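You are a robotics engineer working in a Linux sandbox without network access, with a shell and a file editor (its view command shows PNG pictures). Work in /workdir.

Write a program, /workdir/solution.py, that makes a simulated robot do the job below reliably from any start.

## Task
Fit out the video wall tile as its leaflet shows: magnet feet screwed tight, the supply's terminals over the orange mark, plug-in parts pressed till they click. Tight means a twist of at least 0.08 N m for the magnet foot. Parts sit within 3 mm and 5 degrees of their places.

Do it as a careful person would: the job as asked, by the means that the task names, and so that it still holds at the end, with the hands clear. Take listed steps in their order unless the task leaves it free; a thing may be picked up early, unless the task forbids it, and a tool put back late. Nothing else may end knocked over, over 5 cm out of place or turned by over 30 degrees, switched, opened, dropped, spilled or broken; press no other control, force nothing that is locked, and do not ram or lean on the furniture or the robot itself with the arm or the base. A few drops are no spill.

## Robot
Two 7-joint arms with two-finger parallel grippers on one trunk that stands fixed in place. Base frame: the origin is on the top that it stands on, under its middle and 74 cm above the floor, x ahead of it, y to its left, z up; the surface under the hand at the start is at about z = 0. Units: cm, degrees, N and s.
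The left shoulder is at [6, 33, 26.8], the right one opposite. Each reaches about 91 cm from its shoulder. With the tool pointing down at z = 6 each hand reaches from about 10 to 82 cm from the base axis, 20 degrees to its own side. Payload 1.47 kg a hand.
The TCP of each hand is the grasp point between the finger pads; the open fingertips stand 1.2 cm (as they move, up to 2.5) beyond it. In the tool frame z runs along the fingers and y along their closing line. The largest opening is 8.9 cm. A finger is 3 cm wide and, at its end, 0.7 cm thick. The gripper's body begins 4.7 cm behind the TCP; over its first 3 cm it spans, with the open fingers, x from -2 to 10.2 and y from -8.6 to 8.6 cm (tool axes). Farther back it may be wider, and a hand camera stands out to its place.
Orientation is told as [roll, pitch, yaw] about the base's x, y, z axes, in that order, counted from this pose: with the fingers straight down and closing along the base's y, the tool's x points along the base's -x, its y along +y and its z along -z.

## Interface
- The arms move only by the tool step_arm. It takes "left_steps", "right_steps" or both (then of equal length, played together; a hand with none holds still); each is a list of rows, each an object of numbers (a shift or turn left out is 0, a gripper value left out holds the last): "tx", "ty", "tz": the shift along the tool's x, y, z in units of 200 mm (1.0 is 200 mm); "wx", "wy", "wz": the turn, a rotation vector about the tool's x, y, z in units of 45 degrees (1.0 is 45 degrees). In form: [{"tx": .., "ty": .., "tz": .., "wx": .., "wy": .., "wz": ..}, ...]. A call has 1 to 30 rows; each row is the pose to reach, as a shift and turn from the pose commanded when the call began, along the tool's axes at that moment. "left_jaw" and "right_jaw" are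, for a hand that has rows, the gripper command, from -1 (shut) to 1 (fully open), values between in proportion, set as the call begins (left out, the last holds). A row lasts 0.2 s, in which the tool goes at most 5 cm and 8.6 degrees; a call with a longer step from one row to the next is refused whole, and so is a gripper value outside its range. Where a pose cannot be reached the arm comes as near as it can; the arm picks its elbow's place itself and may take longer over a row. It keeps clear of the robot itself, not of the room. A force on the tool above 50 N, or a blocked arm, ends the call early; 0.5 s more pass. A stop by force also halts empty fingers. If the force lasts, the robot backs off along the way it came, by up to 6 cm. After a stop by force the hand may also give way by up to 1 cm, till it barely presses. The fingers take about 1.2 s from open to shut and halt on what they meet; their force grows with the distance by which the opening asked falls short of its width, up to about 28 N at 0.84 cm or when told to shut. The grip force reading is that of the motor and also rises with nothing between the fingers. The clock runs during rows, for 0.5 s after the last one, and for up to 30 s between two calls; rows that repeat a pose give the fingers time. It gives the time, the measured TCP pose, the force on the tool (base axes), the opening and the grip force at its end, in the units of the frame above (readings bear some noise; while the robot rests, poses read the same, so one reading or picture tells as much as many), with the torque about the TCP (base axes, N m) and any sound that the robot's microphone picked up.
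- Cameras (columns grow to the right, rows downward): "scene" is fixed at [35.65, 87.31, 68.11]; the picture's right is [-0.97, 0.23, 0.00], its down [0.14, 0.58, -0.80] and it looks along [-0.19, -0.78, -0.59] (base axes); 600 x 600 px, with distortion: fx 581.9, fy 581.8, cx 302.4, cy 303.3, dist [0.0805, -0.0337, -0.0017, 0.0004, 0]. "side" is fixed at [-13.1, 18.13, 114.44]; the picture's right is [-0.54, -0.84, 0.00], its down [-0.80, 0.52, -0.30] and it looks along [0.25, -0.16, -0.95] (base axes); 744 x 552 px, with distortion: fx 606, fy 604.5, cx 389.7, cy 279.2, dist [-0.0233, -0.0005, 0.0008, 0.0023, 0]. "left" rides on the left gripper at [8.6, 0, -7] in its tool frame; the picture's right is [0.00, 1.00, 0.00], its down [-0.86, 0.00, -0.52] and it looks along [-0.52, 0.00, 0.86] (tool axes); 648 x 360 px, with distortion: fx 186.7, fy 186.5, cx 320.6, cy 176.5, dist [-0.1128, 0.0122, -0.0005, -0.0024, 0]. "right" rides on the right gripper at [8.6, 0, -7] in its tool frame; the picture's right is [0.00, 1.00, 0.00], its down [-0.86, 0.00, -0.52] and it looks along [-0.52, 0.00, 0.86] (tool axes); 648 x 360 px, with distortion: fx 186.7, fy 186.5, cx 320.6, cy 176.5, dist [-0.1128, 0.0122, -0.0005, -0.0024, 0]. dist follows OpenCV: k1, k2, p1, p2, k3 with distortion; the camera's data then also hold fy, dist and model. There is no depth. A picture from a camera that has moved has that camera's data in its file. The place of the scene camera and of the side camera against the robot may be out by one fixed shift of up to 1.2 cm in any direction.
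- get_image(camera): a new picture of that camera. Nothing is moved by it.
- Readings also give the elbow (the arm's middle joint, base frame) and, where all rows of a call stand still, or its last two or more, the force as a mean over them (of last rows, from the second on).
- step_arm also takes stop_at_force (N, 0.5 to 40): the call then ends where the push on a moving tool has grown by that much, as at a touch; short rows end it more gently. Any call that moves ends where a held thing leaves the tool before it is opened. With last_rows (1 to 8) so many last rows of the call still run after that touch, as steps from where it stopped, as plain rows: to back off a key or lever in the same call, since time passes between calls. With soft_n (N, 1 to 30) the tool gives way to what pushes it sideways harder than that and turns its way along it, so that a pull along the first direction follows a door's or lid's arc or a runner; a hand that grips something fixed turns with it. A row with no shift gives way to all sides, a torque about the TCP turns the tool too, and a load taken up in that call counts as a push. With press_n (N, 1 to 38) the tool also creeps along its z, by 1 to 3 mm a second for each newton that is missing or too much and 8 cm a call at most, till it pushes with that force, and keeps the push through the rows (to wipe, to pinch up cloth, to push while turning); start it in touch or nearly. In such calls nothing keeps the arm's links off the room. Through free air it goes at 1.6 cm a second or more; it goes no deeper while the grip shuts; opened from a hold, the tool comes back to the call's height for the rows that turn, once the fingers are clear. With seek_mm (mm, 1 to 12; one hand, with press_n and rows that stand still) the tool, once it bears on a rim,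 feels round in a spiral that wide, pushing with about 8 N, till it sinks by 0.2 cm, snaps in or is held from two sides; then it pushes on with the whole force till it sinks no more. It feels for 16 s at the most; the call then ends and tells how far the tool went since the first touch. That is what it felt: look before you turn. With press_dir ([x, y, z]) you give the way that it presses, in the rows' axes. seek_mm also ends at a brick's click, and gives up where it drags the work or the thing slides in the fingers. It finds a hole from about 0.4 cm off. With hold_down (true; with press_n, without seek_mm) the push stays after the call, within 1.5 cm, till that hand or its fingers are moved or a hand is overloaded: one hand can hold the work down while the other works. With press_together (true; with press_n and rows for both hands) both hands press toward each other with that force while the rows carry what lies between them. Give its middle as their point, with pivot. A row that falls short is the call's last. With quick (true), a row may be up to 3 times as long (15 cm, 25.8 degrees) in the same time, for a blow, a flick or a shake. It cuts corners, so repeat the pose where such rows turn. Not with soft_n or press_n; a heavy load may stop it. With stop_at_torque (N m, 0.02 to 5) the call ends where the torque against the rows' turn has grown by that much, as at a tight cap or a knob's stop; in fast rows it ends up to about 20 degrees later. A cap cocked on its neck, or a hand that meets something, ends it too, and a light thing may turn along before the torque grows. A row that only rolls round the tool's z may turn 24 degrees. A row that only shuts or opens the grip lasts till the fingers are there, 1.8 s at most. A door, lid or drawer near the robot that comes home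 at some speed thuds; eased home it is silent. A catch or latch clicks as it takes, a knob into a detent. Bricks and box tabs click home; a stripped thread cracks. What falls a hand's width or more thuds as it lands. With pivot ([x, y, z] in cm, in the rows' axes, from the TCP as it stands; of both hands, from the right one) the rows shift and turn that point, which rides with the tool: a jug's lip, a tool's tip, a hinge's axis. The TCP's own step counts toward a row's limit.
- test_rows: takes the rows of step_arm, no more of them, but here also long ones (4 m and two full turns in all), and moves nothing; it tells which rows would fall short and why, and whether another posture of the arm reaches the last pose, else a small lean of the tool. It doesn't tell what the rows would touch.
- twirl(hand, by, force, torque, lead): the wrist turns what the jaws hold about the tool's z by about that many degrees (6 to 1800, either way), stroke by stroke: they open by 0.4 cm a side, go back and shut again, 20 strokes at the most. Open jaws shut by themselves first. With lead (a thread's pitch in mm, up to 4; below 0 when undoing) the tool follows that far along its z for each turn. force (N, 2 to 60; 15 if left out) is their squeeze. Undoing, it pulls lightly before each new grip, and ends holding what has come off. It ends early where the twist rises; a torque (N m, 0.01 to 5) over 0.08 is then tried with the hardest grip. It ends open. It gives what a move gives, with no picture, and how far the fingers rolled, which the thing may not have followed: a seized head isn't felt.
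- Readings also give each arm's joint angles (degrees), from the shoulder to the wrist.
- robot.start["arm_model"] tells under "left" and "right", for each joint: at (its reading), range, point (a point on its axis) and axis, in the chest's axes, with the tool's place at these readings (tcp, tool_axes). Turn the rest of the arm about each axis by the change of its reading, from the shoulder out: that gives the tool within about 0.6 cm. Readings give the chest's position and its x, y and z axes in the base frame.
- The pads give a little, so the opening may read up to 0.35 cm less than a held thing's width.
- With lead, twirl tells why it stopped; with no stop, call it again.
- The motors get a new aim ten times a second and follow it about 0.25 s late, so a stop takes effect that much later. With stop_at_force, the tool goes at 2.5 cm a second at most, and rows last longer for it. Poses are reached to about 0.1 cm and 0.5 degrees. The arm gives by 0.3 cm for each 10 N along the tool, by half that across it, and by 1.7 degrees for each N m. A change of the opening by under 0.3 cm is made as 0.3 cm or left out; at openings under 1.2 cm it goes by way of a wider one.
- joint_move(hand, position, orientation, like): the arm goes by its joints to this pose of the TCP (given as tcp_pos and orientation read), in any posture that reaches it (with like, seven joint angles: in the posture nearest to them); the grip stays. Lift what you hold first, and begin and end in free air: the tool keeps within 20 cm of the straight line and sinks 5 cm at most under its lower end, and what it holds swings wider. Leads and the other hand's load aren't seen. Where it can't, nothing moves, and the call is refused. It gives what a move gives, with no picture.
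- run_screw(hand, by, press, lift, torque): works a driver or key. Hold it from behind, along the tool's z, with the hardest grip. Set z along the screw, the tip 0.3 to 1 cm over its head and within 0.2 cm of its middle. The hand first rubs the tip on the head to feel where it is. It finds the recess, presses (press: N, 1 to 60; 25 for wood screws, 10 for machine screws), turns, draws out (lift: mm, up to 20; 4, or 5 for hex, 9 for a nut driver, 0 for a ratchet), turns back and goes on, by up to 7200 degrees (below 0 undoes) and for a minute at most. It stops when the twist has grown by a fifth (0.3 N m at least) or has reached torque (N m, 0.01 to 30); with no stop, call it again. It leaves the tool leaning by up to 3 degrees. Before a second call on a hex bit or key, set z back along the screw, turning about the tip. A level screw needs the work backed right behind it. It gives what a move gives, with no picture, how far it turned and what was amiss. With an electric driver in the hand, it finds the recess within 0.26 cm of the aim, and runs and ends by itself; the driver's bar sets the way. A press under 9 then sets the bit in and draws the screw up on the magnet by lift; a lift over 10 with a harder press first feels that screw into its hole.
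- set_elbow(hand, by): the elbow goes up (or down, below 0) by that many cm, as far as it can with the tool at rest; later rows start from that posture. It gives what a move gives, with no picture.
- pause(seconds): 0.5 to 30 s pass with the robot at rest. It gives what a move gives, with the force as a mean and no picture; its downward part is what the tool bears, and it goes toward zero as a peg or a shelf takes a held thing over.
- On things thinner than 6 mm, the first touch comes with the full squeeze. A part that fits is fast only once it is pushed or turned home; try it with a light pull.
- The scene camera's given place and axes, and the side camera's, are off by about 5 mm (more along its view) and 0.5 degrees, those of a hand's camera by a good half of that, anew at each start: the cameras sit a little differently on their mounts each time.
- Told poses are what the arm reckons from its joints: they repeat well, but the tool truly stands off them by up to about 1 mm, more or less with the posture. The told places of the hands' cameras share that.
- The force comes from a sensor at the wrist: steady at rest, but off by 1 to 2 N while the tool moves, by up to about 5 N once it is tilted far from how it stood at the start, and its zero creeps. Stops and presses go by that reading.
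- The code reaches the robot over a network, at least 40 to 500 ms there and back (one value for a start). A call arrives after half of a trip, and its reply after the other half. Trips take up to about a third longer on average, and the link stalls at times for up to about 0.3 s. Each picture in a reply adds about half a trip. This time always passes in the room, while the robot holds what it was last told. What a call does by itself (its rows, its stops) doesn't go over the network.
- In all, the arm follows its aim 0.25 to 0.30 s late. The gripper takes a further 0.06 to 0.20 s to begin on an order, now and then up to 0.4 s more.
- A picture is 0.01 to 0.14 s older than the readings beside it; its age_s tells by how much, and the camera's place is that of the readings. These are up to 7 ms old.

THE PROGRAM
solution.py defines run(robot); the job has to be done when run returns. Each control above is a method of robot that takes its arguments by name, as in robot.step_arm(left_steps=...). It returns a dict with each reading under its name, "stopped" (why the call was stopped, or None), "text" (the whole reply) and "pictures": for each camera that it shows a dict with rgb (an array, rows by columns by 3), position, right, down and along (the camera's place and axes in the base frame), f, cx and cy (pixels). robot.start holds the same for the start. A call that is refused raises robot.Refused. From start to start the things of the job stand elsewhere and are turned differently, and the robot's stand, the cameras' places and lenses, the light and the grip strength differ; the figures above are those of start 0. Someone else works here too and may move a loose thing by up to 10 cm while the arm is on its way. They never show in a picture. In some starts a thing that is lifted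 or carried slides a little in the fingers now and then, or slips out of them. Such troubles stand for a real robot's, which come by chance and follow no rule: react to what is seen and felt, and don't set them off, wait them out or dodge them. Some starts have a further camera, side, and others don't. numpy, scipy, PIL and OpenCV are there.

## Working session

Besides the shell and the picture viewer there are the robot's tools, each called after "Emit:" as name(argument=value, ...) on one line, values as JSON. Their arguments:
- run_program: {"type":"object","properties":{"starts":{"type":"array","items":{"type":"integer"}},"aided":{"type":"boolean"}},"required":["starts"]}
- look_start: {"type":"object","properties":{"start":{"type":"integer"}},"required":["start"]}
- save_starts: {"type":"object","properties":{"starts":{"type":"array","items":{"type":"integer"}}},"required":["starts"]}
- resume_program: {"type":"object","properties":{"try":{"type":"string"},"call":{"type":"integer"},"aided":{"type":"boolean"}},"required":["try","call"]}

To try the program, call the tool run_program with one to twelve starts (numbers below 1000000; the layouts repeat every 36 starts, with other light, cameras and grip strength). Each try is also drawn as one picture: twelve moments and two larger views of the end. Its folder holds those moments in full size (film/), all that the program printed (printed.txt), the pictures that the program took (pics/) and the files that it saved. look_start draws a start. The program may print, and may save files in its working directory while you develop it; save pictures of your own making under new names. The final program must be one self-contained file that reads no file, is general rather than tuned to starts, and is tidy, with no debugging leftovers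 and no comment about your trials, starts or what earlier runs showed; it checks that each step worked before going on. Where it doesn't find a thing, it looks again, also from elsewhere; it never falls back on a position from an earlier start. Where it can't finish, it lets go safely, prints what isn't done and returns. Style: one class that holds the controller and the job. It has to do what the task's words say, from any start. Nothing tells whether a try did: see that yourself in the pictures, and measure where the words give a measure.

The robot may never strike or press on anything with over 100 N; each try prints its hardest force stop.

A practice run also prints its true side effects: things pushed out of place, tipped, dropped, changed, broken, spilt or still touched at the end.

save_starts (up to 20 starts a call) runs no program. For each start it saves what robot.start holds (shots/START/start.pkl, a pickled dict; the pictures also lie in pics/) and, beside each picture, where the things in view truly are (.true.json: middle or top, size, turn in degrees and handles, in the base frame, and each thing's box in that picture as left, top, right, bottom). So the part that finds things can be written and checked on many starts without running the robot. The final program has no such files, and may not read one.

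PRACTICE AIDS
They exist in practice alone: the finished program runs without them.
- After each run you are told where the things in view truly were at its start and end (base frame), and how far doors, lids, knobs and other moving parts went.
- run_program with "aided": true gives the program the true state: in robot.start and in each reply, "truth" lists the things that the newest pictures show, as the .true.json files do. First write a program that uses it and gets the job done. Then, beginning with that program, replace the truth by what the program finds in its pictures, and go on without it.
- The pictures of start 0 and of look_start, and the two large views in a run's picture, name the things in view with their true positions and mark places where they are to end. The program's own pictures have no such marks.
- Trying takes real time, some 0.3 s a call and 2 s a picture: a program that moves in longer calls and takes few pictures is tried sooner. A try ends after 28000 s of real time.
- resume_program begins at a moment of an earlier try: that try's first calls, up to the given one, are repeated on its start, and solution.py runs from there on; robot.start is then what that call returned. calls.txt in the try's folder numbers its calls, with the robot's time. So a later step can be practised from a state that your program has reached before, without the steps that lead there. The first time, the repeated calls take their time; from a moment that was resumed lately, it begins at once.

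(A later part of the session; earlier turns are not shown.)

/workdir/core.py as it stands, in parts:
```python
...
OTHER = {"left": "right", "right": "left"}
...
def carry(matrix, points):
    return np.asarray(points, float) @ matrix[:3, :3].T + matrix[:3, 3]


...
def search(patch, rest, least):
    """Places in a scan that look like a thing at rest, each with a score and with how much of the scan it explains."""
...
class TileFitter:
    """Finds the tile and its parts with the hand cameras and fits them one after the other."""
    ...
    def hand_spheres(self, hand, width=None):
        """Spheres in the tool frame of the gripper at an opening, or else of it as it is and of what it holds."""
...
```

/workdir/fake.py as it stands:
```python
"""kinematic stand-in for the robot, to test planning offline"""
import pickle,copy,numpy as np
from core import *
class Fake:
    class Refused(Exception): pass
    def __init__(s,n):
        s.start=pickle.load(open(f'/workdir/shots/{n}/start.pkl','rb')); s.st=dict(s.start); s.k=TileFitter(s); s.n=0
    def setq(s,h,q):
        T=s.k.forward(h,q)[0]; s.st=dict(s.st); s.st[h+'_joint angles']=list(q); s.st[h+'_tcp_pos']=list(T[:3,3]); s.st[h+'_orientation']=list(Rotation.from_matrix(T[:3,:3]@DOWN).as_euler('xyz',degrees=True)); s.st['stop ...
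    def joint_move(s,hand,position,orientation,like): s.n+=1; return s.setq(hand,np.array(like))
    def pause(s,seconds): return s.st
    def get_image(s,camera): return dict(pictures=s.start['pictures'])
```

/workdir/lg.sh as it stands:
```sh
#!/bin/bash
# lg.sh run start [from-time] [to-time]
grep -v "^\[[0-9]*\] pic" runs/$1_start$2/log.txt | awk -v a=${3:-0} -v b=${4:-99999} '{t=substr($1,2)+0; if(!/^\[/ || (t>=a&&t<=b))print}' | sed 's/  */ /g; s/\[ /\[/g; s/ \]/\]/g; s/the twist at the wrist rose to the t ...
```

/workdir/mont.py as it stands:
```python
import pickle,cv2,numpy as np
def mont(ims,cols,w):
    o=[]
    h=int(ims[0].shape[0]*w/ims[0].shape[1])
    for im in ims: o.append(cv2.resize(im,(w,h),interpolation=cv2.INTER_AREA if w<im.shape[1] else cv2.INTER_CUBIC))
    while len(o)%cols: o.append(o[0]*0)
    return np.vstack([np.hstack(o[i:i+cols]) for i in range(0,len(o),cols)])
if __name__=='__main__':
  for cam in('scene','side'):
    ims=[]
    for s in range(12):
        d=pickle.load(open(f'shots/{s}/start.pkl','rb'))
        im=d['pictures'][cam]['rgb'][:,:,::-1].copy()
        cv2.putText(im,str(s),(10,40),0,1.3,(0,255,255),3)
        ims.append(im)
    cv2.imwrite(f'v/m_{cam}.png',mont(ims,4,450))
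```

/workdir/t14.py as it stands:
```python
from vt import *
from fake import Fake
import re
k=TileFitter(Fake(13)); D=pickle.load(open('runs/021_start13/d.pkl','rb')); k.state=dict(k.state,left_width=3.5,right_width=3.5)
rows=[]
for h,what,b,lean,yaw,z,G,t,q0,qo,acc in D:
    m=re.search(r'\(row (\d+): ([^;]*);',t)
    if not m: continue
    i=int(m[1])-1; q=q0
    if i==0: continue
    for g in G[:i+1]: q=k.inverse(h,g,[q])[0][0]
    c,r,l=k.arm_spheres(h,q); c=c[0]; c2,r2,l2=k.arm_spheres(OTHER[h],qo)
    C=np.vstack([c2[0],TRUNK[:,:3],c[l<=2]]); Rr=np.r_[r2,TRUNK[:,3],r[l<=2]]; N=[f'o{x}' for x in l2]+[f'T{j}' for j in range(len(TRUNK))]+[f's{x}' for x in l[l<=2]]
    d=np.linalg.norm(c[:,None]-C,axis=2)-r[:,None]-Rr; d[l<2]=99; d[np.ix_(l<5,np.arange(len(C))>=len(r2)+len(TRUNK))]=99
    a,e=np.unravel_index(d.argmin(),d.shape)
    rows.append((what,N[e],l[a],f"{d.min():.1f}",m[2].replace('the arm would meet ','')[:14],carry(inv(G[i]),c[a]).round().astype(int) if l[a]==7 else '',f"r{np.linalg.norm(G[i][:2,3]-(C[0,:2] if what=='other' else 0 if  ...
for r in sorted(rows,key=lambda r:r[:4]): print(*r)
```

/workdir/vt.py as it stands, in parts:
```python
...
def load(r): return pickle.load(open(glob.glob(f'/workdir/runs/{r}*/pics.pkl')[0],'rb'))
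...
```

```bash
cd /workdir && python3 t14.py | sed 's/  */ /g; s/\[ /[/'
```

```text
mast T0 7 -0.6 the robot's bo [1 2 1] r8.0 l30 J4 124 None
mast T0 7 -0.6 the robot's bo [1 2 2] r8.0 l45 J4 110 None
mast T0 7 -1.2 the robot's bo [-1 -2 2] r7.5 l45 J4 163 None
mast T1 7 -1.7 the robot's bo [-1 -2 2] r6.0 l45 J4 164 4
mast T2 7 -0.8 the robot's bo [1 3 -2] r8.0 l15 J4 139 4
mast T2 7 -2.1 the robot's bo [1 3 -2] r7.5 l0 J4 161 4
mast T2 7 -2.3 the robot's bo [0 -4 -3] r8.0 l15 J4 137 2
mast T2 7 -2.3 the robot's bo [-1 2 -1] r6.0 l45 J4 118 4
mast T2 7 -2.7 the robot's bo [1 3 -2] r7.0 l30 J4 155 2
mast T2 7 -2.7 the robot's bo [-1 -3 -2] r6.5 l30 J4 169 2
mast T2 7 -2.8 the robot's bo [0 2 -11] r8.0 l0 J4 166 None
mast T2 7 -2.9 the robot's bo [-1 -3 -2] r6.0 l0 J4 155 4
mast T2 7 -3.1 the robot's bo [0 -4 -3] r8.0 l0 J4 156 2
mast T2 7 -3.1 the robot's bo [-1 3 -2] r7.0 l0 J4 164 4
mast T2 7 -3.1 the robot's bo [0 4 -3] r7.5 l0 J4 144 4
mast T2 7 -3.2 the robot's bo [0 0 -7] r7.5 l0 J4 150 None
mast T2 7 -3.4 the robot's bo [0 3 -7] r7.0 l15 J4 165 None
mast T2 7 -3.5 the robot's bo [0 0 -7] r7.5 l0 J4 158 None
mast T2 7 -3.7 the robot's bo [1 3 -2] r6.5 l30 J4 156 2
mast T2 7 -3.7 the robot's bo [0 3 -7] r8.0 l15 J4 163 None
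mast T2 7 -3.9 the robot's bo [0 -3 -7] r9.5 l0 J4 152 None
mast T2 7 -4.1 the robot's bo [0 3 -7] r8.5 l0 J4 169 None
mast T3 7 -1.3 the robot's bo [1 -3 -2] r8.0 l15 J4 138 2
mast T3 7 -1.6 the robot's bo [0 -3 -7] r6.0 l30 J4 131 None
mast T3 7 -1.9 the robot's bo [-1 -2 -1] r6.5 l45 J4 124 2
mast T3 7 -1.9 the robot's bo [0 3 -7] r9.5 l0 J4 143 None
mast T3 7 -2.2 the robot's bo [-1 3 -2] r8.0 l0 J4 148 4
mast T3 7 -2.2 the robot's bo [9 0 -8] r7.0 l30 J4 167 None
mast T3 7 -2.3 the robot's bo [0 -3 -7] r8.0 l0 J4 144 None
mast T3 7 -2.5 the robot's bo [-1 3 -2] r8.0 l0 J4 162 2
mast T3 7 -2.6 the robot's bo [9 0 -8] r9.0 l0 J4 142 None
mast T3 7 -2.7 the robot's bo [-4 0 -11] r7.5 l0 J4 145 None
mast T3 7 -2.7 the robot's bo [0 -3 -7] r10.0 l0 J4 170 None
mast T3 7 -2.8 the robot's bo [1 -3 -2] r6.5 l30 J4 169 4
mast T3 7 -2.9 the robot's bo [0 4 -3] r8.0 l0 J4 144 2
mast T3 7 -3.0 the robot's bo [-1 3 -2] r8.0 l15 J4 156 4
mast T3 7 -3.3 the robot's bo [1 -3 -2] r6.5 l30 J4 162 2
mast T3 7 -3.6 the robot's bo [0 0 -7] r7.5 l0 J4 163 None
mast T3 7 -4.1 the robot's bo [0 3 -7] r9.5 l0 J4 159 None
mast T5 7 -1.5 the robot's bo [0 -6 -5] r8.0 l0 J4 145 2
mast T6 7 -1.3 the robot's bo [9 0 -8] r7.5 l15 J4 170 2
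mast T6 7 -2.1 the robot's bo [-4 0 -11] r6.5 l0 J4 147 2
mast T6 7 -2.2 the robot's bo [9 0 -8] r11.0 l0 J4 159 2
mast T6 7 -2.9 the robot's bo [9 0 -8] r8.0 l15 J4 166 2
mast s0 7 6.5 joint 1 at its [-4 2 -11] r18.0 l0 J4 164 None
other T25 7 0.6 the robot's bo [-1 2 2] r10.5 l15 J4 78 None
other T26 7 -0.5 the robot's bo [1 -2 2] r8.5 l45 J4 107 None
other T26 7 0.7 the robot's bo [-1 2 2] r9.5 l15 J4 105 None
other T26 7 1.5 the robot's bo [1 -2 2] r11.5 l15 J4 81 None
other T26 7 1.5 the robot's bo [-1 -2 2] r11.5 l30 J4 93 None
other T27 7 -0.8 the robot's bo [-1 -2 2] r9.0 l30 J4 95 None
other T27 7 0.0 the robot's bo [-1 2 2] r9.5 l45 J4 110 None
other T27 7 0.5 the robot's bo [-1 -2 2] r10.5 l15 J4 100 None
other T28 7 -0.3 the robot's bo [-1 2 2] r9.5 l15 J4 115 None
other T28 7 -0.7 the robot's bo [-1 2 2] r9.0 l30 J4 118 None
other T28 7 -1.2 the robot's bo [-1 2 2] r8.5 l30 J4 118 None
other T28 7 0.6 the robot's bo [1 2 2] r10.5 l15 J4 110 None
other T29 7 -0.6 the robot's bo [0 2 2] r8.5 l45 J4 116 None
other T29 7 0.4 the robot's bo [1 2 2] r10.5 l15 J4 122 None
other o0 7 0.4 the robot's bo [-4 0 -11] r11.5 l0 J4 103 None
other o0 7 0.5 the robot's bo [9 0 -8] r16.5 l0 J4 119 4
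other o0 7 0.6 the robot's bo [9 0 -8] r13.5 l15 J4 120 None
other o0 7 0.7 the robot's bo [9 0 -8] r16.5 l0 J4 113 None
other o0 7 0.8 the robot's bo [9 0 -8] r17.0 l0 J4 124 2
other o0 7 0.8 the robot's bo [9 0 -8] r11.0 l30 J4 120 None
other o0 7 0.9 the robot's bo [9 0 -8] r15.0 l0 J4 117 4
other o0 7 0.9 the other arm [9 0 -8] r14.5 l15 J4 126 2
other o0 7 1.0 the robot's bo [0 -6 -5] r12.0 l0 J4 111 2
other o0 7 1.1 the robot's bo [9 0 -8] r11.5 l30 J4 91 None
other o0 7 1.1 the robot's bo [9 0 -8] r15.0 l0 J4 119 4
other o0 7 1.1 the robot's bo [9 0 -8] r17.0 l0 J4 92 4
other o0 7 1.3 the robot's bo [9 0 -8] r15.0 l15 J4 93 None
other o0 7 1.3 the robot's bo [0 -6 -5] r11.0 l15 J4 117 4
other o0 7 1.3 the robot's bo [-4 0 -11] r12.0 l0 J4 103 None
other o0 7 1.3 the robot's bo [9 0 -8] r17.5 l0 J4 104 None
other o0 7 1.4 the robot's bo [0 6 -5] r11.0 l15 J4 123 2
other o0 7 1.4 the robot's bo [-4 0 -11] r12.5 l0 J4 82 None
other o0 7 1.6 the robot's bo [0 6 -5] r10.0 l15 J4 119 4
other o0 7 1.6 the robot's bo [-4 0 -11] r12.5 l0 J4 78 None
other o0 7 1.9 the robot's bo [0 6 -5] r11.5 l15 J4 112 2
other o0 7 2.0 the robot's bo [-1 2 2] r10.0 l15 J4 119 4
other o0 7 2.1 the robot's bo [0 6 -5] r13.5 l0 J4 111 None
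other o0 7 2.2 the robot's bo [0 6 -5] r11.5 l15 J4 97 4
other o0 7 2.2 the robot's bo [0 6 -5] r12.0 l15 J4 83 4
other o0 7 2.3 the robot's bo [0 2 -14] r12.5 l0 J4 96 None
other o0 7 2.3 the robot's bo [-1 -2 2] r9.5 l45 J4 121 4
other o0 7 2.3 the robot's bo [9 0 -8] r16.5 l0 J4 102 None
other o0 7 2.4 the robot's bo [1 2 2] r10.5 l30 J4 116 4
other o0 7 2.4 the robot's bo [0 -6 -5] r11.5 l15 J4 74 2
other o0 7 2.7 the robot's bo [-1 2 2] r10.5 l45 J4 123 2
other o0 7 2.9 the robot's bo [1 2 2] r11.0 l30 J4 110 4
other o0 7 3.1 the robot's bo [-1 -2 2] r11.0 l30 J4 106 2
other o0 7 3.2 the robot's bo [0 6 -5] r14.5 l0 J4 71 None
other o0 7 3.2 the robot's bo [0 6 -5] r14.5 l0 J4 65 None
other o1 7 0.5 the other arm [9 0 -8] r11.5 l30 J4 105 2
other o1 7 1.3 the robot's bo [-4 0 -11] r9.5 l15 J4 119 4
other o1 7 1.5 the robot's bo [-4 0 -11] r10.0 l15 J4 104 4
other o1 7 1.6 the robot's bo [0 -5 -17] r12.0 l0 J4 111 2
other o1 7 1.9 the robot's bo [0 -5 -17] r12.5 l0 J4 113 None
other o1 7 3.2 the robot's bo [0 5 -17] r14.0 l0 J4 78 None
other o1 7 3.3 the robot's bo [0 -5 -17] r14.0 l0 J4 89 None
other o2 6 0.5 the other arm r11.0 l15 J4 91 4
other o2 6 1.5 the other arm r13.5 l0 J4 104 2
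other o2 6 2.6 the other arm r16.0 l0 J4 69 2
other o2 6 2.7 the other arm r16.5 l0 J4 111 4
own T11 3 1.3 joint 2, 4 at r15.7 l0 J4 177 8
own T27 7 -0.0 the robot's bo [-1 -2 2] r9.9 l30 J4 177 None
own T29 7 -0.6 the robot's bo [0 2 2] r8.6 l45 J4 167 None
own T40 7 -0.1 the robot's bo [1 2 2] r9.3 l45 J4 165 None
own s0 7 2.1 the robot's bo [0 -6 -5] r10.6 l30 J4 174 2
own s0 7 2.2 the robot's bo [1 -2 2] r9.9 l45 J4 164 4
own s0 7 2.5 the robot's bo [-1 2 2] r10.6 l30 J4 174 2
own s0 7 2.7 the robot's bo [1 -2 2] r10.6 l45 J4 163 4
own s0 7 2.8 the robot's bo [-1 -2 2] r10.6 l45 J4 163 2
own s0 7 2.8 the robot's bo [1 2 2] r10.6 l45 J4 163 4
own s1 7 1.4 the robot's bo [9 0 -8] r9.9 l30 J4 175 2
own s1 7 3.2 joint 2, 4 at [6 0 -18] r15.7 l0 J4 177 2
own s1 7 4.3 the robot's bo [7 1 -15] r9.9 l15 J4 177 4
own s1 7 4.9 the robot's bo [0 3 -10] r11.2 l15 J4 177 4
own s2 5 3.9 joint 4 at its r17.0 l0 J4 177 None
own s2 5 4.8 joint 4 at its r17.0 l0 J4 177 None
own s2 5 5.0 joint 2, 4 at r15.7 l0 J4 177 2
own s2 5 5.0 joint 4 at its r17.0 l0 J4 177 None
own s2 5 5.1 joint 4 at its r17.0 l0 J4 177 None
own s2 5 5.1 joint 4 at its r17.0 l0 J4 177 None
own s2 5 5.1 joint 2, 4 at r15.7 l0 J4 177 2
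own s2 5 5.1 joint 2, 4 at r15.7 l0 J4 177 2
own s2 5 5.1 joint 4, 7 at r11.9 l15 J4 177 None
own s2 5 5.1 the robot's bo r18.9 l0 J4 177 None
own s2 5 5.1 joint 2, 4 at r15.7 l0 J4 177 8
own s2 5 5.1 the robot's bo r11.9 l15 J4 177 2
own s2 5 5.1 the robot's bo r17.6 l0 J4 177 None
own s2 5 5.1 joint 4 at its r17.0 l0 J4 177 None
own s2 5 5.1 joint 2, 4 at r15.7 l0 J4 177 4
own s2 5 5.1 joint 2, 4 at r15.7 l0 J4 177 2
own s2 5 5.1 the robot's bo r11.2 l15 J4 177 None
own s2 5 5.1 the robot's bo r17.6 l0 J4 177 None
own s2 5 5.1 the robot's bo r17.6 l0 J4 177 None
own s2 5 5.1 joint 2, 4 at r15.7 l0 J4 177 2
own s2 5 5.1 the robot's bo r17.6 l0 J4 177 None
own s2 5 5.1 joint 4 at its r17.0 l0 J4 177 None
own s2 5 5.1 the robot's bo r11.9 l15 J4 177 None
own s2 5 5.1 joint 4 at its r17.0 l0 J4 177 None
own s2 5 5.1 joint 4, 7 at r18.9 l0 J4 177 4
own s2 5 5.1 joint 4 at its r17.0 l0 J4 177 None
own s2 5 5.1 joint 4 at its r17.0 l0 J4 177 None
own s2 5 5.1 joint 4 at its r17.0 l0 J4 177 None
own s2 5 5.1 joint 4 at its r17.0 l0 J4 177 None
own s2 5 5.1 the robot's bo r17.6 l0 J4 177 None
own s2 7 3.2 joint 2, 4 at [9 3 -18] r15.7 l0 J4 177 2
```

```bash
cd /workdir && grep -l "38. *-1.47" runs/016*/log.txt; f=$(grep -l "38. *-1.47" runs/016*/log.txt | sed 's/.*start//; s/\/.*//'); ./lg.sh 016 $f 300 375; grep -n "^[0-9]* 3[23][0-9]\." runs/016_start$f/calls.txt | cut -c1-200 | head -20
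cat > t14.py <<'E'
from vt import *
from fake import Fake
import re
k=TileFitter(Fake(13)); D=pickle.load(open('runs/021_start13/d.pkl','rb')); k.state=dict(k.state,left_width=3.5,right_width=3.5)
rows={}
for h,what,b,lean,yaw,z,G,t,q0,qo,acc in D:
    m=re.search(r'\(row (\d+): ([^;]*);',t)
    if not m or what=='mast' or 'body' not in m[2]: continue
    i=int(m[1])-1
    if i==0: continue
    B=k.hand_spheres(h,3.5); B=np.vstack([B,(0,0,-18,4),(0,0,-22,4)]); c=carry(G[i],B[:,:3]); base=k.arms[h if what=='own' else OTHER[h]].points[0]
    d=np.hypot(np.linalg.norm(c[:,:2]-base[:2],axis=1),np.maximum(c[:,2]-17,0))-B[:,3]; a=d.argmin()
    key='tip' if B[a,2]>-1.5 else 'finger' if a<38 else str(B[a,:3]*(1,np.sign(B[a,1]),1))
    rows.setdefault(key,[]).append(f"{d[a]:.1f}"+('o' if what=='own' else '')+('' if z<5 else '^'))
for k_,v in rows.items(): print(k_,*sorted(v,key=lambda x:float(x.rstrip('o^'))))
E
python3 t14.py
```

```text
runs/016_start1/log.txt
[308] LOST in joint_move [array([36.05, 5.2 , 11.43]), array([23.09, 62.41, 38.76])] stopped (right hand): the held thing left the tool; the commanded pose is now the mea
[308] foot: it slipped out of the fingers
[308] -- foot
[317] measured foot False [32.98 6.37 2.32] [1.04 0.94] 0.0 1.13
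[322] take right give 1.96 3.46 [0.02 2.45] 0.68 [32.98 6.37 2.32]
[333] refused right [38. -1.47 14.05] [33.9 -3.82 -0.44 145.55 77.37 37.17 -121.25] it found no way there; nothing moved
[333] refused right [38. -1.47 14.05] [33.9 -3.82 -0.44 145.55 77.37 37.17 -121.25] it found no way there; nothing moved
[333] refused right [38. -1.47 14.05] [33.9 -3.82 -0.44 145.55 77.37 37.17 -121.25] it found no way there; nothing moved
[333] refused right [46. -1.47 14.05] [26.58 7.8 0.02 131.58 70.81 42.03 -119.6] it found no way there; nothing moved
[333] refused right [46. -1.47 14.05] [26.58 7.8 0.02 131.58 70.81 42.03 -119.6] it found no way there; nothing moved
[333] refused right [46. -1.47 14.05] [26.58 7.8 0.02 131.58 70.81 42.03 -119.6] it found no way there; nothing moved
[333] refused right [46.5 6.61 14.05] [30.36 21.51 0.4 112.14 58.65 54.23 -118.85] it found no way there; nothing moved
[333] refused right [46.5 6.61 14.05] [30.36 21.51 0.4 112.14 58.65 54.23 -118.85] it found no way there; nothing moved
[333] refused right [46.5 6.61 14.05] [30.36 21.51 0.4 112.14 58.65 54.23 -118.85] it found no way there; nothing moved
[344] TRUE right [-0.24 -0.1 -0.02] tilt 38 30.3
[347] TRUE right [-0.24 -0.11 -0.02] tilt 38 30.3
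[347] meet [0.24 8.07] 0.91 [-0.16 -0.02 -0.18]
[368] TRUE left [-0.11 -0. 0.09] tilt 1 0.4
[368] in hand [0.05 -0. -0.] 1.84 0.62 0.7
[368] tile [0.02 0.07 0.03] 0.04 0.8 [-0.02 -0.03] 1.0
[373] rim 0.03 [0.4 -0.2 0.8]
104:104 320.8 s joint_move
105:105 322.0 s pause
106:106 322.1 s get_image
107:107 323.1 s step_arm
108:108 326.6 s step_arm
109:109 328.1 s step_arm
110:110 329.6 s step_arm
111:111 331.2 s step_arm
112:112 332.9 s step_arm
113:113 338.5 s joint_move
tip 5.0o 5.1 5.1 5.5 5.7 5.8o 5.9 6.1 6.4 6.4o 6.4o^ 6.8^ 6.9^ 6.9^ 7.0o^ 7.0o^ 7.0o^ 7.0o^ 7.3 7.4^ 7.6^
finger 5.5^ 5.6^ 5.6^ 5.8o^ 5.9^ 6.1^ 6.2 6.3^ 6.3o^ 6.4^ 6.4 6.4o^ 6.5 6.5^ 6.5^ 6.7^ 6.7o^ 7.1 7.6 7.6 7.6 7.7 7.7o 7.8 7.8o 7.9 10.5o 10.7o 10.7o 11.9o
[ 9.2  0.  -8.2] 5.1 5.1 5.3^ 5.5 5.5 5.5^ 5.6^ 5.9 5.9^ 5.9^ 6.1 6.2o^ 7.0 7.1 10.8o 10.8o
[ -4.    0.  -10.8] 4.8 5.6 5.7 5.8 6.0 6.1^ 6.3^
[  0.    1.8 -11. ] 7.1
```

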